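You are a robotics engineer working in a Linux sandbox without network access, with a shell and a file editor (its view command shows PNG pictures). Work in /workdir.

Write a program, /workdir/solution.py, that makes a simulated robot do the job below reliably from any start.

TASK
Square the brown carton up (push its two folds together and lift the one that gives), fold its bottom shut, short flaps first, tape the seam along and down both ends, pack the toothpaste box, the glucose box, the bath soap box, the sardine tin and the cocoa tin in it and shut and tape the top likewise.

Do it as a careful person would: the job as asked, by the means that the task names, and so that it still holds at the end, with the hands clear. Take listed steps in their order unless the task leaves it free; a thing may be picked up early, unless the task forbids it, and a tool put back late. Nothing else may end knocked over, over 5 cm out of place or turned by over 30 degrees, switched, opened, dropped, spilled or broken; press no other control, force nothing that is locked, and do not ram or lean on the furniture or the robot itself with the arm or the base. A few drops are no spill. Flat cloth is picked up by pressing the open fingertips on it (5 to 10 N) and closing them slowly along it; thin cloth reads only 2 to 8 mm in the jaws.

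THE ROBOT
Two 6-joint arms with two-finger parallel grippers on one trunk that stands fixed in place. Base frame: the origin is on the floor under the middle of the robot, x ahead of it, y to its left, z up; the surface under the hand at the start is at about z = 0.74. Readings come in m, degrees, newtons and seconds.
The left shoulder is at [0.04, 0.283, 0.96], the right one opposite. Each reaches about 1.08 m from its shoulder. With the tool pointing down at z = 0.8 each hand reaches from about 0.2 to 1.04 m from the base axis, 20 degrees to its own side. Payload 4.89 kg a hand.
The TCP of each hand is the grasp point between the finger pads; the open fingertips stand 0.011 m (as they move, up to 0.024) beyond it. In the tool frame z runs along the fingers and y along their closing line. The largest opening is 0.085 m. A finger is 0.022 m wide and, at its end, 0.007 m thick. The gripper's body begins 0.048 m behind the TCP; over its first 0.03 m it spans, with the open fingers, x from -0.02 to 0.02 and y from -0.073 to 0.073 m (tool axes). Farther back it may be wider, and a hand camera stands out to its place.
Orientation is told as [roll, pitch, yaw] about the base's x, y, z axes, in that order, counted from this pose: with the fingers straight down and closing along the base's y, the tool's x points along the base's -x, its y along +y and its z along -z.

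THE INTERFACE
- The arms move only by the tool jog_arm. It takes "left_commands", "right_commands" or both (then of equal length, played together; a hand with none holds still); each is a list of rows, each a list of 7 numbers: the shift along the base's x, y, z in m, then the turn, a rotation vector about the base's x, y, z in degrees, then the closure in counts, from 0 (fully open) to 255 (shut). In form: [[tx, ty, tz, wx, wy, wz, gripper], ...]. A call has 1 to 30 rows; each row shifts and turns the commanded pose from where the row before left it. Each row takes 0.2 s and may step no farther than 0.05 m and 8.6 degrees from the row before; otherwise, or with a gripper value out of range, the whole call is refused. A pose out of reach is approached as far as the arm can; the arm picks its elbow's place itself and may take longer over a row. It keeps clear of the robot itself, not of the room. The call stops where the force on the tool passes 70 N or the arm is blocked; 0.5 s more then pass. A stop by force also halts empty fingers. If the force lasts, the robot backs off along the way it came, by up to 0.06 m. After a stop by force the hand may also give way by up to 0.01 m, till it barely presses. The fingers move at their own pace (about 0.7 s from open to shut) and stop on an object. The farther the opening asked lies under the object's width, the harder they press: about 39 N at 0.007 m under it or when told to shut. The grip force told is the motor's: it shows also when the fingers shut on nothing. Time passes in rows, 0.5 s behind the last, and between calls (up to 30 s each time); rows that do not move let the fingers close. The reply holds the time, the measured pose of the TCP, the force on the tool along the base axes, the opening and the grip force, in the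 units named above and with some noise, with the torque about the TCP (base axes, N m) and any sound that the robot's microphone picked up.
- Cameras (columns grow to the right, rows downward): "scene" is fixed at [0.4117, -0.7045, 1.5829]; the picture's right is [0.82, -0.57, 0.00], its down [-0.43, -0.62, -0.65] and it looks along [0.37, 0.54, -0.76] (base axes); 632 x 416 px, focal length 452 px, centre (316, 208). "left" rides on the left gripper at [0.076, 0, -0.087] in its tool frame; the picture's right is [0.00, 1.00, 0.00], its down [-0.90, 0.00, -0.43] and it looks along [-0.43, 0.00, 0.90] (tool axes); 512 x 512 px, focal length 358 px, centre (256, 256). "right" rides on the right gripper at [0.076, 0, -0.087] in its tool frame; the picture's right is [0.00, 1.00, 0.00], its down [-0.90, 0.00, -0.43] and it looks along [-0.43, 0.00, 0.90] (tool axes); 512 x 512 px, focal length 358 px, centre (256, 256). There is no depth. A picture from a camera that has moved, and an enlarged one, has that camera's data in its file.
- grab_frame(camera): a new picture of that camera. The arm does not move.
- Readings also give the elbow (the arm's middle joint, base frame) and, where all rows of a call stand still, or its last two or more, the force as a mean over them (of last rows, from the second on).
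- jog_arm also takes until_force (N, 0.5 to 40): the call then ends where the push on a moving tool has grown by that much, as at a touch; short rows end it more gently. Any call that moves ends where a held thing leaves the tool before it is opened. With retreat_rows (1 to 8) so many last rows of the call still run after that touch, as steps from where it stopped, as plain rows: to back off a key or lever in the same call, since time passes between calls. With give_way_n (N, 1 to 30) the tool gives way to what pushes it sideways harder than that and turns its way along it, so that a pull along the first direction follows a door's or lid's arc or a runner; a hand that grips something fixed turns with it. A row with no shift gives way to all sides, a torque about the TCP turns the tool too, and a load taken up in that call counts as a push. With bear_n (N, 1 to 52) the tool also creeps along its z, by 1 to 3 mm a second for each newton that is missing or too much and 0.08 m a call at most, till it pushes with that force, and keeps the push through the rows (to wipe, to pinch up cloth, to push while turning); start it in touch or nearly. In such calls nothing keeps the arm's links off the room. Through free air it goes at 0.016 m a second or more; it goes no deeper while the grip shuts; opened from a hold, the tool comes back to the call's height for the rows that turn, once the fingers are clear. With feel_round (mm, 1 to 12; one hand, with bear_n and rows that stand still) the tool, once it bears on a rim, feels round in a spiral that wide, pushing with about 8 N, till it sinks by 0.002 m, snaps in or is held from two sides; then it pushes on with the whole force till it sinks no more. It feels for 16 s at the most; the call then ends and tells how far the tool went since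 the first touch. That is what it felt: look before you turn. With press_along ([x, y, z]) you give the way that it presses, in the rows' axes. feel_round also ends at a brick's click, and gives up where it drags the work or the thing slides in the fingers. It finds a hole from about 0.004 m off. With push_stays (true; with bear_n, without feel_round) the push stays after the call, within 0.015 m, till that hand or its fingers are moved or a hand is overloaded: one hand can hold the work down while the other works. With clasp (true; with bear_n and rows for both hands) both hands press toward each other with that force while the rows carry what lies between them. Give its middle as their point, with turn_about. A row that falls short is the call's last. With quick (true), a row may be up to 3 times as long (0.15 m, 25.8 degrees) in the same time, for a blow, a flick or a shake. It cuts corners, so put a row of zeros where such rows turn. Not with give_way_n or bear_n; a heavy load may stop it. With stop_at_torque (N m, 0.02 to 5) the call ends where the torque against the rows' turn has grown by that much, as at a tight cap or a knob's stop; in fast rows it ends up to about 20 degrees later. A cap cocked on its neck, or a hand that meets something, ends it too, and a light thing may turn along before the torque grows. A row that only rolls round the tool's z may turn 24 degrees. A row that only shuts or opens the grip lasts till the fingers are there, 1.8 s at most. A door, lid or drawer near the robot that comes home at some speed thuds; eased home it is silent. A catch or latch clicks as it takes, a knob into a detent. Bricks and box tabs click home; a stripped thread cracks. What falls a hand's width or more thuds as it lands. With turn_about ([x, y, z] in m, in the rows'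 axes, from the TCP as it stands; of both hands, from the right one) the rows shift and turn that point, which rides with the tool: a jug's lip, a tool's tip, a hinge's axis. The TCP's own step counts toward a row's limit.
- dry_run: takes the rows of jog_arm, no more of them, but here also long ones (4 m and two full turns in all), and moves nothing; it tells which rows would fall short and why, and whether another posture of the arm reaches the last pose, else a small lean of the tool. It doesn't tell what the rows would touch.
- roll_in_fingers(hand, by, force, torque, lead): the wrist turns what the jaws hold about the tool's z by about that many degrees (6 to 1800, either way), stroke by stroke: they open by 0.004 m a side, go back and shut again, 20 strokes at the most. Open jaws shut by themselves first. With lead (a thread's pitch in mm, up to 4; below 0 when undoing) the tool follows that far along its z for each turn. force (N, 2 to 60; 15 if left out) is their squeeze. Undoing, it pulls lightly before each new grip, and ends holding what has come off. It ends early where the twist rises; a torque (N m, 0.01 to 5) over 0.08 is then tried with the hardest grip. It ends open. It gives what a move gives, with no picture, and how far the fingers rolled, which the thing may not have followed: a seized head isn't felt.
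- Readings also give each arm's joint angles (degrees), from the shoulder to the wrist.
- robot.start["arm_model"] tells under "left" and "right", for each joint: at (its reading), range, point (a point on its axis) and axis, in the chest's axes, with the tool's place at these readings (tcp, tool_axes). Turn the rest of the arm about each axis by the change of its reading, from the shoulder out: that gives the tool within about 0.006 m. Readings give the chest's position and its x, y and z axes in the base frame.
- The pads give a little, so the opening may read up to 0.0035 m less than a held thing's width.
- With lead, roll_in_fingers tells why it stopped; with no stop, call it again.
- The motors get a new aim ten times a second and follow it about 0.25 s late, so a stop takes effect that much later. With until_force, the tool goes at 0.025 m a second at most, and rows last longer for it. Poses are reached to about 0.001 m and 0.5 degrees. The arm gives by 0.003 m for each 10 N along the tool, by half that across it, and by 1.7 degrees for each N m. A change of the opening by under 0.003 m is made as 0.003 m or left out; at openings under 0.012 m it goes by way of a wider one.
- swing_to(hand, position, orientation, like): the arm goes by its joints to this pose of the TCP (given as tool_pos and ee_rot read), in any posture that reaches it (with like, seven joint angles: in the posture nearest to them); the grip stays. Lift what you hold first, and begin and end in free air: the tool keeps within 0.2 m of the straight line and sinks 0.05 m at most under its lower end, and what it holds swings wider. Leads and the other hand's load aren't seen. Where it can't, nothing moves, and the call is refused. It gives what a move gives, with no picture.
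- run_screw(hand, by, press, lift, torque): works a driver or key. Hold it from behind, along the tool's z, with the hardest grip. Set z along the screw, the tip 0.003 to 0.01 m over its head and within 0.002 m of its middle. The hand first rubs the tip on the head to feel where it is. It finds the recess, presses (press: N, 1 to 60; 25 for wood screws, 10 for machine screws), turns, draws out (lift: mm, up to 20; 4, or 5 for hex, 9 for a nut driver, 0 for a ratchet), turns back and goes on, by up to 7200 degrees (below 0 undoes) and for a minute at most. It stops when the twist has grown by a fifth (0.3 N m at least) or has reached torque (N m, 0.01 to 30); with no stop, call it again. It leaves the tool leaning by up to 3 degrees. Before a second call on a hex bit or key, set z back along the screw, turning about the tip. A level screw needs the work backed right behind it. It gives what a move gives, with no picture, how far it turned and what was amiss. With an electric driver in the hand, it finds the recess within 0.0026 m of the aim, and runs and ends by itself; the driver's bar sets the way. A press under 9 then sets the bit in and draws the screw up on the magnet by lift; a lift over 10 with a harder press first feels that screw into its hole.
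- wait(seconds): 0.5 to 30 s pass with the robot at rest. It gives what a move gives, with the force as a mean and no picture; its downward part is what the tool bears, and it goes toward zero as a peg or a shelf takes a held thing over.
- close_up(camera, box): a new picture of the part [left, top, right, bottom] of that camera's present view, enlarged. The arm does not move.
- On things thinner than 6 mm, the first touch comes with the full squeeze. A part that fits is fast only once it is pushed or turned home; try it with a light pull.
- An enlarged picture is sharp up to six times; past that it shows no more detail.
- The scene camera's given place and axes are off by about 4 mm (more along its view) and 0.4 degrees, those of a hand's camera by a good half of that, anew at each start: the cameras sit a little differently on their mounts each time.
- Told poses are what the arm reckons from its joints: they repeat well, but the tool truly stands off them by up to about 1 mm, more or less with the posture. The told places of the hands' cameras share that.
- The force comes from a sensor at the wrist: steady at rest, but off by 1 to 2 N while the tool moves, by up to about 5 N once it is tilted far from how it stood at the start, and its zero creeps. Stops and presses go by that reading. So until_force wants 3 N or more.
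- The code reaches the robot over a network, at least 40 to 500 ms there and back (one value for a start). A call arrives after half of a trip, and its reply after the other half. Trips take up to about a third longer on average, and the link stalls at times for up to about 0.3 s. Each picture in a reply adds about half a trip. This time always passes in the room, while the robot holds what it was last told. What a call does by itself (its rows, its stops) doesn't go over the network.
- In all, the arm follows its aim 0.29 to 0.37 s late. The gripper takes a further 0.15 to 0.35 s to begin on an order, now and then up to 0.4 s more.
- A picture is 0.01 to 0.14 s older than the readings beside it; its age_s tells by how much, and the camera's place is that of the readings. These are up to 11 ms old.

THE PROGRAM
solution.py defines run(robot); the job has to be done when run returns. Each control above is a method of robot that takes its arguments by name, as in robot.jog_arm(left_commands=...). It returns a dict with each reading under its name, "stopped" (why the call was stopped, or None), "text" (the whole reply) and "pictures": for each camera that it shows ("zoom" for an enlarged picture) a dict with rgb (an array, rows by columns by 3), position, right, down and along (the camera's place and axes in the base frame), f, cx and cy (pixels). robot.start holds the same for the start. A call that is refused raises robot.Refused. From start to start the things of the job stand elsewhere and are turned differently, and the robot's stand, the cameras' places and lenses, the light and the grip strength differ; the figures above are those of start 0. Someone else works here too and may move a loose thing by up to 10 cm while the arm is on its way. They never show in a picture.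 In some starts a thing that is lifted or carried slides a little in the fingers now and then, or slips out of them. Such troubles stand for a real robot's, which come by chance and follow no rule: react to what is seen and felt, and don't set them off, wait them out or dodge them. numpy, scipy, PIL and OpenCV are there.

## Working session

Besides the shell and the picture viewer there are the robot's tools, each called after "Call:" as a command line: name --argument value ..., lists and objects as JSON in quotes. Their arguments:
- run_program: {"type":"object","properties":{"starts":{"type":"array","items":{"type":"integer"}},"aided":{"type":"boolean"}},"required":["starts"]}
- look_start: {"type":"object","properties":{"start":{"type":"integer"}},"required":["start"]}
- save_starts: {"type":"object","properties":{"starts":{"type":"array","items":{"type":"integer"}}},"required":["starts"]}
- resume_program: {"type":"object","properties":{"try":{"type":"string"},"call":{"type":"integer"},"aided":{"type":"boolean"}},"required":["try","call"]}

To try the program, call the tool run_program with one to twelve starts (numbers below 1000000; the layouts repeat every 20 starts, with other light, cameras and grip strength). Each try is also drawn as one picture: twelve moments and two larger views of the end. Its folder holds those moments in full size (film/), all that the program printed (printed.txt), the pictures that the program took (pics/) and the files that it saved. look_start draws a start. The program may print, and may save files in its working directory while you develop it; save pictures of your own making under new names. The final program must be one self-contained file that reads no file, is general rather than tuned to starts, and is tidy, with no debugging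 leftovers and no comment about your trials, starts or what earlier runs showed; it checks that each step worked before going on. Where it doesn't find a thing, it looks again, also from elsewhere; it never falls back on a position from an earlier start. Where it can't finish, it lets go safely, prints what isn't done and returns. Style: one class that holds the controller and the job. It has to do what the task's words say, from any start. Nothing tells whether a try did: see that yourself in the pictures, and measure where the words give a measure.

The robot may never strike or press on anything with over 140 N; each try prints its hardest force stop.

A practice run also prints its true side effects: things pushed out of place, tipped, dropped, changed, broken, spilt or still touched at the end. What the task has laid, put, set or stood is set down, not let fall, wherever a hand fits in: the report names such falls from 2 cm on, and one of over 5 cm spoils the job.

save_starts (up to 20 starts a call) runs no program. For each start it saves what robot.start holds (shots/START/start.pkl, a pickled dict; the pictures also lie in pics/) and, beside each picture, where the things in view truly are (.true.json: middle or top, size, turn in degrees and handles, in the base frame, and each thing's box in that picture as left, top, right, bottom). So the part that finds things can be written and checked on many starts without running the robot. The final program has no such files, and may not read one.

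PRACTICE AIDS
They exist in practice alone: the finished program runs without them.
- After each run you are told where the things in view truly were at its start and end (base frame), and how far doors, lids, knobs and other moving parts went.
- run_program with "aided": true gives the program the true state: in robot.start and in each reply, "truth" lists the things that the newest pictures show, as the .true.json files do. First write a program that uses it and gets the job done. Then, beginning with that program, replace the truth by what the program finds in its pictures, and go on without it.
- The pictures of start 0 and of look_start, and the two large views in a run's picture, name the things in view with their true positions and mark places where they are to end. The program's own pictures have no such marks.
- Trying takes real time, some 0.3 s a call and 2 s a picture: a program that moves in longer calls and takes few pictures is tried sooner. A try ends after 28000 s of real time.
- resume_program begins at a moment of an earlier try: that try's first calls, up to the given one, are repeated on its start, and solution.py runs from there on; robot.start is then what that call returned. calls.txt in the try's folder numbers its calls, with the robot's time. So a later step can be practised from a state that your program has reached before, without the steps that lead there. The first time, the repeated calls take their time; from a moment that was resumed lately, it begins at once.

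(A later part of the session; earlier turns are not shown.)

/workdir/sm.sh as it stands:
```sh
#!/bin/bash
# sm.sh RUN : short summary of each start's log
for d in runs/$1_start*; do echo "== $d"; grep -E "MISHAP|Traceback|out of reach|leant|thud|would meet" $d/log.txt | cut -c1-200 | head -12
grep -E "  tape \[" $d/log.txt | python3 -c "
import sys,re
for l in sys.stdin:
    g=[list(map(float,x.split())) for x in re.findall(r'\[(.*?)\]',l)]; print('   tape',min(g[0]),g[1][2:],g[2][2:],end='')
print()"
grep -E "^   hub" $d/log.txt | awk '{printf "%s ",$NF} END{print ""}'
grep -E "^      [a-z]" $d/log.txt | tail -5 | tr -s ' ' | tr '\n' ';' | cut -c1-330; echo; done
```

```bash
cd /workdir; ./sm.sh 045; grep -n -B12 -A22 "would meet" runs/045_start100/log.txt | cut -c1-230 | head -70
```

```text
== runs/045_start100
   MISHAP RuntimeError('stopped in row 4 (left hand): the held thing left the tool; the commanded pose is now the measured one')
164 [327] tape_seam:1088 L(688,-45,954) F(-1.1,0.7,20.0) w0 R(550,71,1096) F(-1.7,-4.0,-4.8) w22 M0.68 g20 ## right hand out of reach, approached as far as the arm can: row 6 (row 6: the arm would mee
   MISHAP RuntimeError('right hand out of reach, approached as far as the arm can: row 6 (row 6: the arm would meet the other arm; short by 0.004 m and 1.0 degr
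166 [330] return_gun:1024 L(688,-45,954) F(-0.9,1.0,19.6) w0 R(550,71,1095) F(-1.4,-3.8,-5.0) w22 M0.67 g20 ## right hand out of reach, approached as far as the arm can: row 1 (row 1: the arm would me
168 [332] return_gun:1024 L(688,-45,954) F(-0.8,1.0,19.7) w0 R(550,71,1095) F(-1.6,-3.5,-5.0) w22 M0.64 g20 ## right hand out of reach, approached as far as the arm can: row 1 (row 1: the arm would me
170 [335] return_gun:1024 L(688,-45,954) F(-1.0,0.9,19.8) w0 R(550,71,1095) F(-1.4,-3.9,-5.0) w22 M0.69 g20 ## right hand out of reach, approached as far as the arm can: row 1 (row 1: the arm would me
174 [348] look_over:541 R(450,-449,1240) F(-1.0,0.1,-0.5) w85 ## heard: thud, thud bbf=90 C(572,-196,876)y22t90 fbf=90 lbf=90 rbf=90
   MISHAP RuntimeError('the tape gun is not seen')
   MISHAP RuntimeError('the tape gun is lost')

0.0 0.0 3.7 

== runs/045_start101
   MISHAP RuntimeError('the glucose box is not seen')
   tape 0.58 [0.68, 0.69] [0.6, 0.58]   tape 0.58 [0.65, 0.69] [0.63, 0.6]
0.0 0.0 -0.7 0.0 0.0 -0.7 
 toothpaste box (2,-24,23) 0.025239471967537952 7; glucose box (22,46,27) 0.025239471967537952 0; bath soap box (22,-21,56) 0.025239471967552163 7; sardine tin (25,47,60) -0.974760528032462 0; cocoa tin (-1,-87,29) -40.97476052803246 0;

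== runs/045_start102
   MISHAP RuntimeError('the hand met something at the bath soap box')
121 [243] ready_gun:1007 L(521,-122,955) F(1.6,-2.8,5.8) w38 R(646,-626,980) F(-0.1,-0.1,0.0) w0 STOP row 26 (right hand): the held thing left the tool; the commanded ## heard: thud bbf=89 C(478,-261,
   MISHAP RuntimeError('stopped in row 26 (right hand): the held thing left the tool; the commanded pose is now the measured one')
   tape 0.61 [0.69, 0.67] [0.65, 0.64]   tape 0.58 [0.63, 0.69] [0.58, 0.57]
0.0 0.0 0.0 0.0 -0.8 0.0 0.0 -0.7 
 toothpaste box (2,-24,23) -0.17338168256475228 7; glucose box (21,46,27) -0.17338168256475228 0; bath soap box (21,-21,56) -0.17338168256475228 7; sardine tin (21,47,61) -0.17338168256475228 0; cocoa tin (1,-85,29) -88.17338168256475 0;

== runs/045_start103
   tape 0.6 [0.69, 0.7] [0.7, 0.69]   tape 0.56 [0.66, 0.68] [0.59, 0.59]
0.0 0.0 0.0 0.0 0.0 -0.0 
 toothpaste box (0,-25,23) -0.42992513839013213 7; glucose box (19,46,27) 0.5700748616098679 0; bath soap box (21,-20,56) -0.42992513839013213 7; sardine tin (22,46,60) -0.42992513839013213 0; cocoa tin (0,-85,29) 28.570074861609868 0;

== runs/045_start104
198 [352] put_in:1320 L(598,-35,988) F(-0.2,0.0,-0.1) w0 STOP row 6 (left hand): the held thing left the tool; the commanded p ## heard: thud C(658,-181,792)y20t90 fbf=90 lbf=90
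   MISHAP RuntimeError('stopped in row 6 (left hand): the held thing left the tool; the commanded pose is now the measured one')
   tape 0.53 [0.57, 0.57] [0.67, 0.65]   tape 0.48 [0.65, 0.65] [0.53, 0.53]
0.0 0.0 0.3 0.0 0.0 -0.0 
 toothpaste box (2,-25,22) 0.5471200966272107 6; glucose box (23,45,27) -0.45287990337278927 0; bath soap box (23,-22,56) -0.45287990337277506 6; sardine tin (23,48,61) 0.5471200966272249 0; cocoa tin (0,-86,29) 58.547120096627225 0;

== runs/045_start105
   tape 0.57 [0.6, 0.58] [0.67, 0.66]   tape 0.53 [0.65, 0.66] [0.59, 0.59]
0.0 0.0 -1.6 0.0 0.0 -1.0 
 toothpaste box (-0,-25,23) 0.5889039995829535 7; glucose box (19,45,27) 0.5889039995829535 0; bath soap box (21,-20,56) 0.5889039995829535 7; sardine tin (21,47,60) -0.4110960004170323 0; cocoa tin (1,-83,29) 63.58890399958295 0;

== runs/045_start106
195 [358] put_in:1313 L(817,224,987) F(0.5,0.2,0.4) w33 STOP row 6 (left hand): the held thing left the tool; the commanded p ## heard: thud C(672,-171,792)y20t90 fbf=90 rbf=90
   MISHAP RuntimeError('stopped in row 6 (left hand): the held thing left the tool; the commanded pose is now the measured one')
   tape 0.59 [0.67, 0.65] [0.6, 0.58]   tape 0.51 [0.64, 0.63] [0.63, 0.58]
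0.0 0.0 -0.3 0.0 0.0 -0.2 
 toothpaste box (4,-25,23) 0.7083024177384232 6; glucose box (22,46,27) 0.7083024177384232 0; bath soap box (25,-21,56) -0.2916975822615768 6; sardine tin (24,46,60) 0.7083024177384232 0; cocoa tin (2,-87,29) 53.70830241773842 0;

== runs/045_start107
   MISHAP RuntimeError('stopped in row 4 (left hand): the held thing left the tool; the commanded pose is now the measured one')
   MISHAP RuntimeError('stopped in row 4 (left hand): the held thing left the tool; the commanded pose is now the measured one')
   tape 0.62 [0.52, 0.5] [0.68, 0.67]   tape 0.58 [0.57, 0.58] [0.57, 0.56]
0.0 0.0 0.1 0.0 0.0 -0.7 
 toothpaste box (4,-25,23) 0.26713510731042334 7; glucose box (24,47,27) 0.26713510731042334 0; bath soap box (24,-21,56) 0.26713510731042334 7; sardine tin (25,46,60) 0.26713510731042334 0; cocoa tin (1,-89,29) -10.732864892689577 0;

== runs/045_start108
   tape 0.55 [0.57, 0.6] [0.7, 0.68]   tape 0.59 [0.6, 0.58] [0.62, 0.61]
0.0 0.0 -0.0 0.0 0.0 -0.0 
 toothpaste box (-3,-24,23) -0.38620084660955456 7; glucose box (20,46,27) -0.38620084660954035 0; bath soap box (21,-20,56) -0.38620084660954035 7; sardine tin (20,47,60) -0.38620084660955456 0; cocoa tin (1,-82,29) -15.386200846609555 0;

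== runs/045_start109
   tape 0.53 [0.6, 0.61] [0.7, 0.67]   tape 0.52 [0.65, 0.66] [0.6, 0.6]
0.0 0.0 -1.3 0.0 0.0 -1.1 
 toothpaste box (1,-23,23) 0.3466377868331705 6; glucose box (22,46,27) 0.3466377868331705 0; bath soap box (24,-22,56) -0.6533622131668295 6; sardine tin (22,47,61) 0.3466377868331847 0; cocoa tin (0,-85,29) -9.653362213166815 0;

== runs/045_start110
123 [208] return_gun:1024 R(670,-603,980) F(1.1,0.1,0.9) w0 STOP row 9 (right hand): the held thing left the tool; the commanded  ## heard: thud bbf=90 C(498,-243,876)y22t90 fbf=90 lbf=90 rbf=90
   MISHAP RuntimeError('stopped in row 9 (right hand): the held thing left the tool; the commanded pose is now the measured one')
   MISHAP RuntimeError('the tape gun has slid in the fingers')
   MISHAP RuntimeError('stopped in row 1 (left hand): the held thing left the tool; the commanded pose is now the measured one')
357 [686] return_gun:1024 R(664,-600,978) F(0.8,0.0,0.3) w0 STOP row 11 (right hand): the held thing left the tool; the commanded ## heard: thud btf=90 C(659,-179,792)y20t90 ftf=90 lbf=90 ltf=90 rbf=9
   MISHAP RuntimeError('stopped in row 11 (right hand): the held thing left the tool; the commanded pose is now the measured one')
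   tape 0.56 [0.62, 0.62] [0.69, 0.67]   tape 0.53 [0.7, 0.71] [0.58, 0.55]
0.0 0.0 -0.6 0.0 0.0 0.0 0.0 0.2 0.0 0.0 
 toothpaste box (1,-25,23) -0.5820513893341115 7; glucose box (20,46,27) 0.4179486106658885 0; bath soap box (19,-20,56) -0.5820513893341115 7; sardine tin (21,47,60) -0.5820513893341115 0; cocoa tin (-1,-84,29) 56.41794861066589 0;

== runs/045_start111
   MISHAP RuntimeError('the hand met something at the glucose box')
   tape 0.64 [0.73, 0.72] [0.68, 0.67]   tape 0.6 [0.67, 0.7] [0.62, 0.62]
0.0 0.0 -0.3 0.0 0.0 -0.4 
 toothpaste box (-1,-23,23) -0.12185508046675864 7; glucose box (18,47,27) -0.12185508046675864 0; bath soap box (21,-20,56) 0.8781449195332414 7; sardine tin (20,47,60) -0.12185508046675864 0; cocoa tin (1,-83,29) 62.87814491953324 0;

150-152 [307] roll:1046 L(603,-43,952) F(0.7,1.4,17.8) w39 R(629,-143,1119) F(-1.4,-4.3,2.7) w22 M0.67 g20 ## heard: rip bbf=90 C(560,-180,876)y20t90 fbf=90 lbf=90 rbf=90
151-153 [308] roll:1046 L(603,-43,952) F(0.9,1.3,17.8) w39 R(620,-118,1119) F(-1.3,-4.2,3.5) w22 M0.69 g20 ## heard: rip bbf=90 C(560,-180,876)y20t90 fbf=90 lbf=90 rbf=90
152-154 [312] corner_hold:1057 L(687,-46,958) F(0.5,-0.1,1.0) w0 R(620,-118,1119) F(-1.6,-3.2,4.6) w22 M0.60 g20  bbf=90 C(560,-180,876)y20t90 fbf=90 lbf=90 rbf=90
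153-155 [313] press:520 L(687,-45,955) F(-0.6,-0.1,3.7) w0 R(620,-118,1119) F(-1.4,-3.6,4.0) w22 M0.63 g20  bbf=90 C(560,-180,876)y20t90 fbf=90 lbf=90 rbf=90
154-156 [314] press:520 L(687,-45,954) F(-1.3,0.2,11.2) w0 R(620,-118,1119) F(-1.0,-3.8,3.3) w22 M0.68 g20  bbf=90 C(560,-180,876)y20t90 fbf=90 lbf=90 rbf=90
155-157 [316] press:520 L(687,-45,954) F(-1.8,0.6,17.4) w0  bbf=90 C(561,-180,876)y20t90 fbf=90 lbf=90 rbf=90
156-158 [317] press:520 L(687,-45,954) F(-2.0,0.8,19.7) w0  bbf=90 C(561,-180,876)y20t90 fbf=90 lbf=90 rbf=90
157-159 [318] roll:1046 L(688,-45,954) F(-1.3,0.8,19.4) w0 R(610,-92,1119) F(-1.5,-4.4,3.2) w22 M0.61 g20 ## heard: rip bbf=90 C(561,-180,876)y20t90 fbf=90 lbf=90 rbf=90
158-160 [320] roll:1046 L(688,-45,954) F(-1.2,0.9,19.3) w0 R(600,-67,1119) F(-1.6,-4.2,3.6) w22 M0.63 g20 ## heard: rip bbf=90 C(561,-180,876)y20t90 fbf=90 lbf=90 rbf=90
159-161 [322] roll:1046 L(688,-45,954) F(-1.1,0.8,19.4) w0 R(591,-40,1119) F(-1.1,-4.4,3.5) w22 M0.64 g20 ## heard: rip bbf=90 C(561,-180,876)y20t90 fbf=90 lbf=90 rbf=90
160-162 [323] roll:1046 L(688,-45,954) F(-1.3,1.0,19.6) w0 R(581,-15,1119) F(-1.1,-4.3,3.6) w22 M0.63 g20 ## heard: rip bbf=90 C(561,-180,876)y20t90 fbf=90 lbf=90 rbf=90
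161-163 [325] roll:1046 L(688,-45,954) F(-1.0,0.7,19.6) w0 R(572,11,1116) F(-1.8,-3.2,-5.2) w22 M0.59 g20 ## heard: rip bbf=90 C(562,-179,876)y20t90 fbf=90 lbf=90 rbf=90
162:164 [327] tape_seam:1088 L(688,-45,954) F(-1.1,0.7,20.0) w0 R(550,71,1096) F(-1.7,-4.0,-4.8) w22 M0.68 g20 ## right hand out of reach, approached as far as the arm can: row 6 (row 6: the arm would meet the other arm; short by 
163:   MISHAP RuntimeError('right hand out of reach, approached as far as the arm can: row 6 (row 6: the arm would meet the other arm; short by 0.004 m and 1.0 degr
164-165 [329] let_go:1401 L(688,-45,954) F(-1.2,0.8,19.7) w0 R(550,71,1095) F(-1.5,-3.6,-5.0) w22 M0.64 g20  bbf=90 C(562,-179,876)y20t90 fbf=90 lbf=90 rbf=90
165:166 [330] return_gun:1024 L(688,-45,954) F(-0.9,1.0,19.6) w0 R(550,71,1095) F(-1.4,-3.8,-5.0) w22 M0.67 g20 ## right hand out of reach, approached as far as the arm can: row 1 (row 1: the arm would meet the other arm; short by
166-167 [331] let_go:1401 L(688,-45,954) F(-1.0,0.9,19.6) w0 R(550,71,1095) F(-1.6,-3.5,-5.1) w22 M0.65 g20  bbf=90 C(562,-179,876)y20t90 fbf=90 lbf=90 rbf=90
167:168 [332] return_gun:1024 L(688,-45,954) F(-0.8,1.0,19.7) w0 R(550,71,1095) F(-1.6,-3.5,-5.0) w22 M0.64 g20 ## right hand out of reach, approached as far as the arm can: row 1 (row 1: the arm would meet the other arm; short by
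168-169 [334] let_go:1401 L(688,-45,954) F(-0.9,0.9,19.7) w0 R(550,71,1095) F(-1.5,-3.9,-5.0) w22 M0.68 g20  bbf=90 C(562,-179,876)y20t90 fbf=90 lbf=90 rbf=90
169:170 [335] return_gun:1024 L(688,-45,954) F(-1.0,0.9,19.8) w0 R(550,71,1095) F(-1.4,-3.9,-5.0) w22 M0.69 g20 ## right hand out of reach, approached as far as the arm can: row 1 (row 1: the arm would meet the other arm; short by
170-171 [340] let_go:1411 R(550,72,1002) F(-2.1,-1.6,-4.6) w22 M0.63 g20 STOP row 3 (right hand): the force on the tool changed by as much as   bbf=90 C(562,-180,876)y20t90 fbf=90 lbf=90 rbf=90
171-172 [342] let_go:1414 L(688,-45,955) F(-1.0,-0.1,5.4) w11 R(550,71,1001) F(-2.0,-3.3,-0.8) w36 ## heard: snap bbf=90 C(566,-182,878)y20t90 fbf=90 lbf=90 rbf=90
172-173 [344] let_go:1415 L(699,-26,1033) F(0.2,-0.5,1.3) w11 R(513,71,1016) F(-1.4,-2.7,-5.6) w36  bbf=90 C(565,-182,876)y20t90 fbf=90 lbf=90 rbf=90
173-174 [348] look_over:541 R(450,-449,1240) F(-1.0,0.1,-0.5) w85 ## heard: thud, thud bbf=90 C(572,-196,876)y22t90 fbf=90 lbf=90 rbf=90
174-   thing tape gun [0. 0. 0.]  q0.00 (-527,-41,83) on
175-176 [351] look_over:541 R(680,-451,1200) F(-0.4,-0.5,-0.7) w85  bbf=90 C(572,-196,876)y22t90 fbf=90 lbf=90 rbf=90
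176-   thing tape gun [0. 0. 0.]  q0.00 (-527,-41,83) on
177-178 [354] look_over:541 R(540,-449,1140) F(-0.5,-0.7,-0.9) w85  bbf=90 C(572,-196,876)y22t90 fbf=90 lbf=90 rbf=90
178-   thing tape gun [0. 0. 0.]  q0.00 (-527,-41,83) on
179-180 [357] look_over:541 R(750,-450,1120) F(-0.4,-0.4,-1.0) w85  bbf=90 C(572,-196,876)y22t90 fbf=90 lbf=90 rbf=90
180-   thing tape gun [0. 0. 0.]  q0.00 (-527,-41,83) on
181-   MISHAP RuntimeError('the tape gun is not seen')
182-182 [360] let_go:1401 R(750,-450,1120) F(-0.7,-0.6,-0.7) w85  bbf=90 C(572,-196,876)y22t90 fbf=90 lbf=90 rbf=90
183-183 [361] let_go:1414 R(750,-450,1120) F(-0.5,-0.5,-0.7) w85  bbf=90 C(572,-196,876)y22t90 fbf=90 lbf=90 rbf=90
184-184 [362] let_go:1415 R(753,-450,1160) F(-0.4,-0.2,-1.0) w85  bbf=90 C(572,-196,876)y22t90 fbf=90 lbf=90 rbf=90
185-   MISHAP RuntimeError('the tape gun is lost')
186-185 [364] let_go:1401 L(699,-26,1033) F(0.0,-0.4,0.8) w11 R(753,-450,1160) F(-0.2,-0.8,-0.6) w85  bbf=90 C(572,-196,876)y22t90 fbf=90 lbf=90 rbf=90
187-186 [366] let_go:1414 L(699,-26,1033) F(0.0,-0.5,0.9) w22 R(753,-450,1160) F(-0.1,-0.2,-1.0) w85  bbf=90 C(572,-196,876)y22t90 fbf=90 lbf=90 rbf=90
188-187 [367] let_go:1415 L(710,-7,1066) F(0.1,-0.9,0.9) w22 R(758,-450,1200) F(-0.7,-0.3,-0.9) w85  bbf=90 C(572,-196,876)y22t90 fbf=90 lbf=90 rbf=90
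189-188 [372] park:525 L(449,350,1080) F(1.0,-0.3,0.8) w85 R(450,-620,1079) F(-0.6,-0.7,-0.5) w85  C(572,-196,876)y22t90
```

View /workdir/runs/045_start100/film.png

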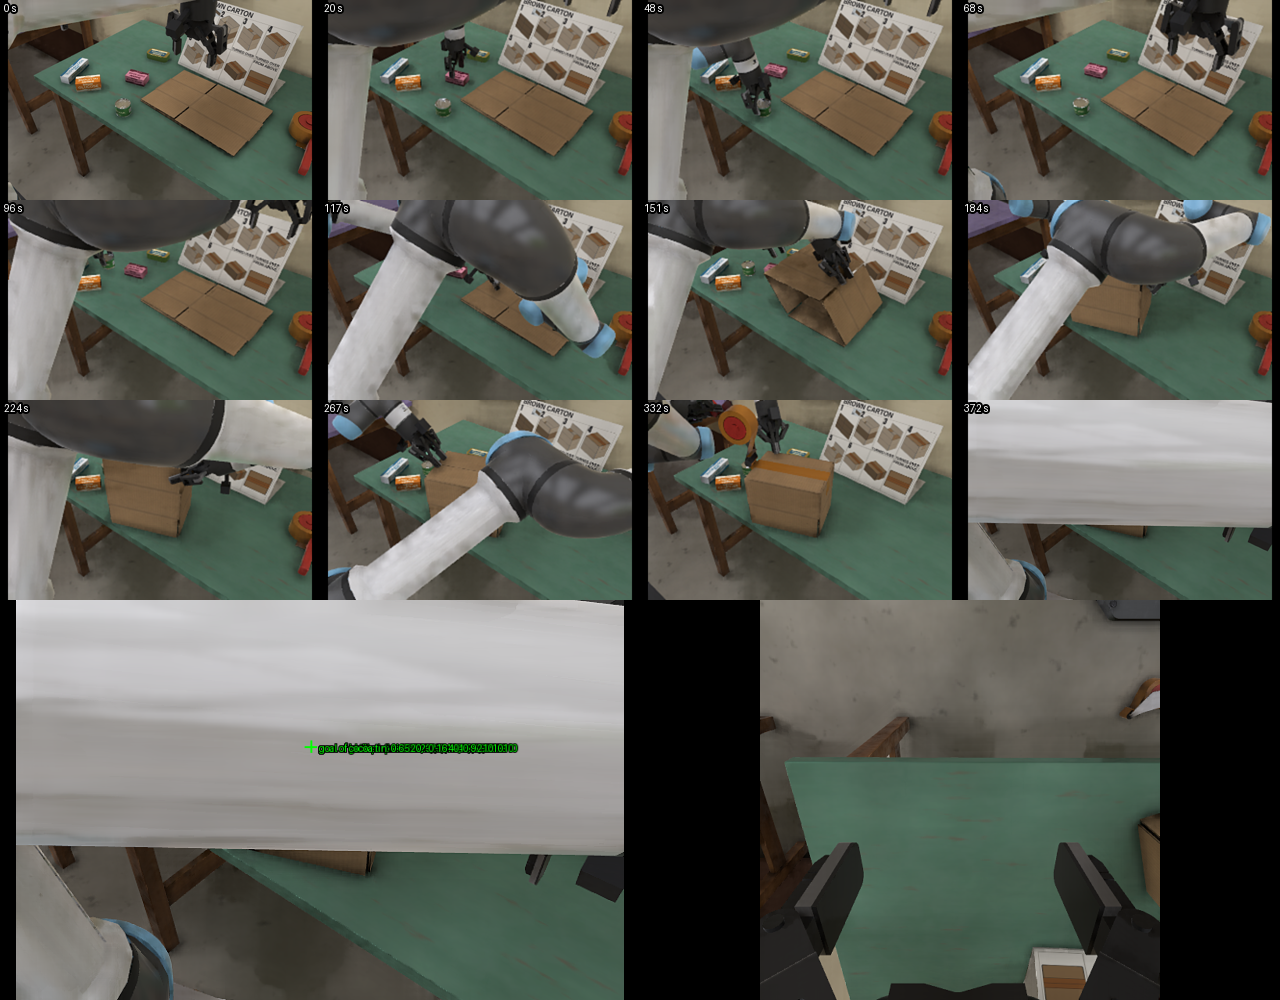

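```bash
cd /workdir; grep -l "would meet" runs/0[2-4]*/log.txt | head -20; grep -h "would meet" runs/0[2-4]*/log.txt | cut -c1-260 | head; sed -n '/def move/,/def fly/p' src_v6/c_motion.py; grep -n "carton\b.*\[" runs/045_start100/log.txt | tail -5
```

```text
runs/026_start22/log.txt
runs/026_start23/log.txt
runs/026_start27/log.txt
runs/045_start100/log.txt
312 [654] roll:914 L(596,-134,870) F(-4.1,2.3,19.4) w0 R(436,40,919) F(-1.9,5.4,-1.8) w22 M0.77 g40 ## right hand out of reach, approached as far as the arm can: row 1 (row 1: the arm would meet the robot's body; short by 0.007 m and 0.0 degrees) bbf=90 btf=90
364 [680] roll:914 L(616,-104,869) F(-5.3,4.4,19.1) w0 R(452,55,909) F(-0.7,5.5,-1.8) w22 M0.81 g31 ## right hand out of reach, approached as far as the arm can: row 2 (row 2: the arm would meet the robot's body; short by 0.005 m and 0.0 degrees) / heard: rip 
325 [592] roll:914 L(613,-115,870) F(-3.0,0.3,21.0) w0 R(458,54,904) F(1.1,4.8,-2.5) w22 M0.77 g37 ## right hand out of reach, approached as far as the arm can: row 1 (row 1: the arm would meet the robot's body; short by 0.006 m and 0.0 degrees) bbf=90 btf=90 
164 [327] tape_seam:1088 L(688,-45,954) F(-1.1,0.7,20.0) w0 R(550,71,1096) F(-1.7,-4.0,-4.8) w22 M0.68 g20 ## right hand out of reach, approached as far as the arm can: row 6 (row 6: the arm would meet the other arm; short by 0.004 m and 1.0 degrees) bbf=90 C(
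   MISHAP RuntimeError('right hand out of reach, approached as far as the arm can: row 6 (row 6: the arm would meet the other arm; short by 0.004 m and 1.0 degr
166 [330] return_gun:1024 L(688,-45,954) F(-0.9,1.0,19.6) w0 R(550,71,1095) F(-1.4,-3.8,-5.0) w22 M0.67 g20 ## right hand out of reach, approached as far as the arm can: row 1 (row 1: the arm would meet the other arm; short by 0.037 m and 0.0 degrees) bbf=90 C
168 [332] return_gun:1024 L(688,-45,954) F(-0.8,1.0,19.7) w0 R(550,71,1095) F(-1.6,-3.5,-5.0) w22 M0.64 g20 ## right hand out of reach, approached as far as the arm can: row 1 (row 1: the arm would meet the other arm; short by 0.037 m and 0.0 degrees) bbf=90 C
170 [335] return_gun:1024 L(688,-45,954) F(-1.0,0.9,19.8) w0 R(550,71,1095) F(-1.4,-3.9,-5.0) w22 M0.69 g20 ## right hand out of reach, approached as far as the arm can: row 1 (row 1: the arm would meet the other arm; short by 0.037 m and 0.0 degrees) bbf=90 C
    def move(self, ways, step=0.045, sweep=8.4, guard=None):
        """Takes each hand through its list of poses. With a guard (N), tells whether it ended at a touch."""
        rows, leads_to = self.rows(ways, step, sweep)
        options = {"until_force": guard} if guard else {}
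        gripping = [hand for hand in SIDE if self.aim[hand][2] == SHUT and self.width(hand) > 0.0015]
        for first in range(0, len(leads_to), 30):
            reply = self.robot.jog_arm(**{hand + "_commands": rows[hand][first:first + 30] for hand in rows}, **options)
            self.reading.update(reply)
            self.sounds += " ".join(re.findall(r"heard:.*", reply["text"]))
            stop = reply["stopped"] or ""
            if not stop and "out of reach" not in reply["text"]:
                continue
            row = re.search(r"row (\d+)", stop)
            index = leads_to[min(first + int(row[1]), len(leads_to)) - 1] if row else -1
            for hand in SIDE if stop else ways:
                self.aim[hand] = (*self.measured(hand), ways[hand][index][2] if hand in ways else self.aim[hand][2])
            if guard and "as much as was asked" in stop:
                return True
            if "left the tool" in stop and not any(hand + " hand" in stop for hand in gripping):
                return self.move({hand: way[index:] for hand, way in ways.items()}, step, sweep, guard)
            short = max(map(float, re.findall(r"short by ([\d.]+) m", reply["text"])), default=1.0)
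            if not stop and short < 0.01 and first + 30 >= len(leads_to):
                return False
            raise RuntimeError(stop or "a pose is out of reach")
        self.aim.update({hand: ways[hand][-1] for hand in ways})
        return False

    def fly(self, ways, **pace):
52:   carton flat [ 0.7918 -0.2818 -3.9048] q1.00 (2,1,0)
67:   carton flat [ 0.7604 -0.2517 -0.1224] q1.00 (1,1,-0)
85:   carton lying [ 0.7617 -0.254   0.1363] q0.96 
96:   carton bottom open [ 0.6428 -0.1508 20.3414] q0.87 (2,-0,0)
118:   carton bottom shut [ 0.6447 -0.1507 20.3174] q0.98 (3,-1,0)
```

```bash
cd /workdir; cat mock.py; cat ik.py; cat rundata.py
```

```text
import sys,pickle,collections,numpy as np
import ik as K
import main as M
from main import *
from scipy.spatial import cKDTree
np.set_printoptions(precision=3, suppress=True, linewidth=200)
S=pickle.load(open('tmp/survey.pkl','rb'))
def where():
    f=sys._getframe(2)
    while f.f_code.co_name in('move','fly','follow','<dictcomp>','<listcomp>','set_opening','travel','hover','jog_arm','press','roll'): f=f.f_back
    return f'{f.f_code.co_name}:{f.f_lineno}'
def sdf(B,c,A,h): q=np.abs((B[:,:3]-c)@A)-h; return np.linalg.norm(np.maximum(q,0),axis=1)+np.minimum(q.max(1),0)-B[:,3]
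def part(b,p,R): return '[%.2f,%.2f,%.2f r%.2f]'%(*((b[:3]-p)@R),b[3])
class Robot:
    Refused=KeyError
    def __init__(s,L):
        s.P={'left':(np.array([.58,.2,1.03]),down(0)),'right':(np.array([.52,-.21,1.07]),down(0))}; s.w={'left':OPEN,'right':OPEN}; s.t=0; s.L=L
        s.start=s.read(); s.bad={}; s.j6={'left':0,'right':0}; s.calls=0; s.B={}
        F=L['fixed']; s.leaf=None
        if 'carton leaflet' in L['T']: s.leaf=L['T']['carton leaflet']+[0,0,90]
        else:
            G=F[(F[:,0]<F[:,0].min()+.03)] if len(F) else None; F=F[(F[:,1]>-.7)&(F[:,1]<.2)&(F[:,0]>L['near']+.38)]; G=F[F[:,0]<F[:,0].min()+.025]; s.leaf=np.array([F[:,0].min()+.0965,(G[:,1].min()+G[:,1].max())/2,0])
        s.leafpts=on_table(s.leaf,[(u,v,z) for z in np.linspace(0,.265,22) for u in(-.0965+z*.55,.0965-z*.1) for v in np.linspace(-.21,.21,30)]+[(u,v,z) for z in np.linspace(0,.25,15) for u in np.linspace(-.0965+z*.55,.0965,8) for v in(-.21,.21)]); s.leaft=cKDTree(s.leafpts)
    def read(s):
        r={'stopped':None,'text':'heard: snap','time_s':s.t}
        for h,(p,R) in s.P.items(): r.update({h+'_tool_pos':p.copy(),h+'_ee_rot':Rotation.from_matrix(R@down(0).T).as_euler('xyz',degrees=True),h+'_wrist_force':[0,0,0],h+'_grip_width':s.w[h]})
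        return r
    def note(s,w,k,v,lim):
        if v<lim: key=(s.job.phase,w,k); s.bad[key]=min(s.bad.get(key,9e9),v)
    def jog_arm(s,left_commands=None,right_commands=None,until_force=None):
        C={h:c for h,c in(('left',left_commands),('right',right_commands)) if c}; w=where(); n=len(next(iter(C.values()))); s.t+=.7+.2*n; s.calls+=1; j=s.job
        assert n<=30
        for i in range(n):
            for h,c in C.items():
                r=np.array(c[i]); assert np.linalg.norm(r[:3])<=.05 and np.linalg.norm(r[3:6])<=8.6,(w,r)
                if until_force: s.t+=max(0,np.linalg.norm(r[:3])/.025-.2)/len(C)
                s.P[h]=(s.P[h][0]+r[:3],turn(r[3:6],1)@s.P[h][1]); s.w[h]=float(np.interp(r[6],[0,140,200,255],[OPEN,.038,.02,0]))
            if i%2 and i<n-1: continue
            for h in SIDE:
                if h not in C and h in s.B: continue
                p,R=s.P[h]; gun=None; held=h=='right' and j.gun_in_hand
                if held: G=R@(turn(Y,-25)@down(180)).T; gun=(K.GUN-GUN_GRIP)@G.T+p+PAD_MIDDLE*R[:,2]
                q,slack,B=K.whole(SIDE[h],p,R,max(s.w[h],.022 if held else 0),gun); s.B[h]=B
                if h not in C: continue
                H=h[0].upper(); s.note(w,H+' reach',slack*1000,4); s.note(w,H+' j3',164-q[2],3); s.note(w,H+' j4',q[3]+66,5); s.note(w,H+' j5',min(q[4],180-q[4]),14)
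                s.j6[h]+=wrap(q[5]-s.j6[h]); s.note(w,H+' j6',175-abs(s.j6[h]),4)
                far=np.linalg.norm(B[:,:3]-p,axis=1)>.062
                if gun is not None and w.startswith(('take_gun','return_gun')): far&=(B[:,2]>.8)|(B[:,3]>0)
                on=far&(B[:,0]+B[:,3]>s.L['near'])
                s.note(w,H+' table'+(part(B[on][(B[on,2]-B[on,3]).argmin()],p,R) if on.any() else ''),(B[on,2]-B[on,3]).min()*1000-740 if on.any() else 99,10)
                near=np.linalg.norm(B[:,:3]-p,axis=1)<.4
                d=sdf(B[near],np.array([.04,0,.78]),np.eye(3),np.array([.10,.5,.05])); s.note(w,H+' beam'+part(B[near][d.argmin()],p,R),d.min()*1000,5)
                s.note(w,H+' leaf',(s.leaft.query(B[:,:3],distance_upper_bound=.1)[0]-B[:,3]).min()*1000,15)
                if j.places and not j.gun_in_hand and not w.startswith(('take_gun','return_gun')):
                    s.note(w,H+' gun',(cKDTree(on_table(j.places['tape gun'],K.GUN)).query(B[:,:3],distance_upper_bound=.1)[0]-B[:,3]).min()*1000,14)
                for nme in GOODS:
                    if nme in j.places and nme!=j.current:
                        l,ww,hh=GOODS[nme][0]; k=.85 if nme==ROUND else 1; s.note(w,H+' '+nme[:4],sdf(B,on_table(j.places[nme],[0,0,hh/2]),turn(Z,j.places[nme][2]),np.array([l*k,ww*k,hh])/2).min()*1000,7)
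                if j.box is not None and not w.startswith(('tip_over','fold_','square_up','pinch')):
                    hu,hv,ht,hollow=j.box; d=sdf(B[far],j.at(0,0,ht/2),j.axes(),np.array([hu,hv,ht/2]))
                    if hollow: d=np.maximum(d,-sdf(B[far],j.at(0,0,ht),j.axes(),np.array([hu-.0035,hv-.0035,ht-.007]))-2*B[far,3])
                    s.note(w,H+' carton'+str(j.current)[:4]+part(B[far][d.argmin()],p,R),d.min()*1000,-8 if held and w.startswith('tape_seam') else 4)
            s.note(w,'arms',K.gap(s.B['left'],s.B['right'])[0]*1000,12) if np.linalg.norm(s.P['left'][0]-s.P['right'][0])<.5 else 0
        return s.read()
    def wait(s,seconds): s.t+=seconds; return s.read()
class Job(CartonPacker):
    phase='start'; current=None; box=None; moved=(); gun_in_hand=None
    def picture(s,c,**k): s.robot.t+=.3
    def survey(s,lookouts):
        for l in lookouts: s.look_over(SIDE,*l)
        L=s.robot.L; s.carton=L['carton'].copy(); s.places={k:v.copy() for k,v in L['places'].items()}; s.near_edge,s.left_edge,s.fixed=L['near'],L['left'],L['fixed']
    def see_carton(s,v,stages):
        s.stage=state=stages[0]
        s.box=None if state=='flat' else (.137,.124,.177,0) if 'lying' in state else (.089,.124,HEIGHT[state]+.003,'open' in state)
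        s.phase=state; return 1
    def sighting(s,n,v,w,base=0): return 1,s.places[n],False
    def hub_offset(s): s.gun_in_hand=True; return np.zeros(3)
    def taped(s,v): return True
    def flaps_shut(s,v): return True
    def succeeds(s,step,*a,hands=None): step(*a); return True
    def press(s,d,force,far,rest=None):
        g=.004+force/3000 if force!=16 and far!=.025 or "left" in d and force!=16 else .001*(force!=16); s.move({h:[shifted(s.aim[h],g*w)] for h,w in d.items()}); s.robot.t+=2; return dict.fromkeys(d,g)
    def roll(s,path,inward,force,rest,depth):
        for st in path: s.move({'right':[shifted(s.roller_pose(*st),.002*inward)]},step=.012)
        return .003
    def pinch_flap(s,h): s.set_opening(h,SHUT); s.creased.add(h)
    def set_opening(s,h,o):
        super().set_opening(h,o)
        if h=='right' and o>0: s.gun_in_hand=None
    def width(s,h): return .022 if h=='right' else GOODS[s.current][0][1] if s.current else .085
    def take_good(s,n,*a): s.current=n; super().take_good(n,*a)
    def approach_good(s,n,*a): s.current=None; return super().approach_good(n,*a)
    def lifting_place(s,n,h): r=super().lifting_place(n,h); s.lifts=getattr(s,'lifts','')+f' {apart(r,s.places[n])*100:.0f}'; return r
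    def lower_good(s,n,p,h,lo,hi): return super().lower_good(n,p,h,lo+(lo>0)*{'bath':.034,'sard':.04}.get(n[:4],0),hi)
    def move_good(s,n,k,g): s.current=n; a=s.places[n]; super().move_good(n,k,g); s.moved+=(f"{n[:4]}{'' if g else '-drag'}{(s.places[n]-a)[:2]}",)
    def slide_flat(s,g): s.moved+=(f'flat{g-s.carton}',); super().slide_flat(g)
    def force(s,h): w=where(); s.k=getattr(s,'k',0)+1; return (SIDE[h]*s.axes()[:,1]*(12 if np.linalg.norm(s.aim['left'][0]-s.aim['right'][0])<.275 else 0)) if w.startswith(('tip_over','<genexpr>')) else np.array([0,0,9. if s.aim['right'][0][2]<.888 else 0])
    def move(s,ways,step=.045,sweep=8.4,guard=None):
        if guard==6 and step==.005: super().move({'right':[shifted(s.aim['right'],.016*s.axes()[:,1])]}); return True
        if guard==4 and where().startswith("turn_gun"): ways={"right":[shifted(ways["right"][0],.11*Z)]}
        elif guard==4: ways={h:[shifted(w[-1],.008*Z)] for h,w in ways.items()}
        return super().move(ways,step,sweep,guard) or guard==4
def one(k):
    r=Robot(S[k]); j=Job(r); r.job=j
    try: j.run()
    except RuntimeError as e: print(k,'FAIL',e)
    return k,f'{k} t={r.t:.0f} calls={r.calls} edge {j.near_edge:.2f} work {j.work_place[:2]} '+' '.join(j.moved)+' lifts'+getattr(j,'lifts',''),r.bad
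if __name__=='__main__':
    from multiprocessing import Pool
    ks=[int(a) for a in sys.argv[1:]] or range(20); allb=collections.defaultdict(list)
    for k,o,bad in Pool(2).imap(one,ks):
        print(o,flush=True)
        for key,v in bad.items(): allb[key].append((round(v),k))
    for key,v in sorted(allb.items(),key=lambda x:(x[0][0],int(x[0][1].split(':')[1]))): v.sort(); print(*key,len(v),' '.join(f'{a}@{k}' for a,k in v[:5]))
from geo import *
def ik(sg,p,R):
    B=np.array([.06,sg*.42,.96]); z=R[:,2]; W=p-.242*z; d=W-B; r=np.hypot(*d[:2])
    ph=np.arctan2(d[1],d[0])+sg*np.arcsin(min(1,.1333/r)); D=np.array([np.cos(ph),np.sin(ph),0]); L=sg*np.array([D[1],-D[0],0])
    A=sg*unit(np.cross(L,z)); w2=W-.0997*A; w1=w2-.1333*L; a,b=(w1-B)@D,(w1-B)[2]; l=np.hypot(a,b)
    slack=.8172-l; l=min(l,.817)
    j3=np.pi-np.arccos((.425**2+.3922**2-l*l)/(2*.425*.3922)); j1=np.arctan2(a,b)-np.arccos((.425**2+l*l-.3922**2)/(2*.425*l))
    el=B+.425*(np.sin(j1)*D+np.cos(j1)*Z); j4=np.arctan2(A[2],A@D)+j1+j3
    j5=np.arccos(z@L); j6=np.arctan2(-sg*(A@R[:,1]),-(A@R[:,0]))
    q=np.degrees([-sg*ph,j1,j3,j4,j5,j6])
    S=np.vstack([seg(B+.138*L,el+.138*L,.055),seg(el+.138*L,el,.06),seg(el,w1,.04),seg(w1-.02*L,w2+.015*L,.041),seg(w2-.04*A,W,.041),seg(W-.02*z,p-.13*z,.04)])
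    return q,slack,S
def whole(sg,p,R,w,gun=None):
    q,slack,S=ik(sg,p,R); P,n=world(p,R,w); P=P[::4]
    if gun is not None: P=np.vstack([P,gun[::2]])
    return q,slack,np.vstack([np.column_stack([P,np.zeros(len(P))]),S])
if __name__=='__main__':
    for h,sg in(('left',1),('right',-1)):
        a=Arm(h); p,R=np.array([.55,sg*.05,.9]),turn(Y,-30)@turn(X,-sg*25)@rpy(0,0,-sg*50); a.to(p,R); print(a.q,ik(sg,p,R)[:2])
import json,glob,numpy as np,vis
from main import *
def true_carton(T, state):
    t = T['brown carton']; yaw = wrap(t['yaw'] + 90, 180); Q = turn(Z, yaw); c = np.array(t['centre'])
    if state == 'flat': c = c - .085 * Q[:, 1]
    elif state == 'lying': c = c - .085 * np.cos(np.radians(T['left wall']['now'] if 'left wall' in T else 90)) * Q[:, 1]
    else: c = c + .087 * Q[:, 0] * (1 if c[2] > .84 else -1)
    return np.array([c[0], c[1], yaw])
def pics(d):
    P=json.load(open(d+'/pics.json')); F=[f for f in sorted(glob.glob(d+'/pics/*.png')) if '/000_' not in f]
    return [dict(p,file=f,fn=p['where'].split(':')[0]) for p,f in zip(P,F[len(F)-len(P):])]
def view(p): return read_view(vis.load(p['file']),p['pose'][p['camera']][2])
```

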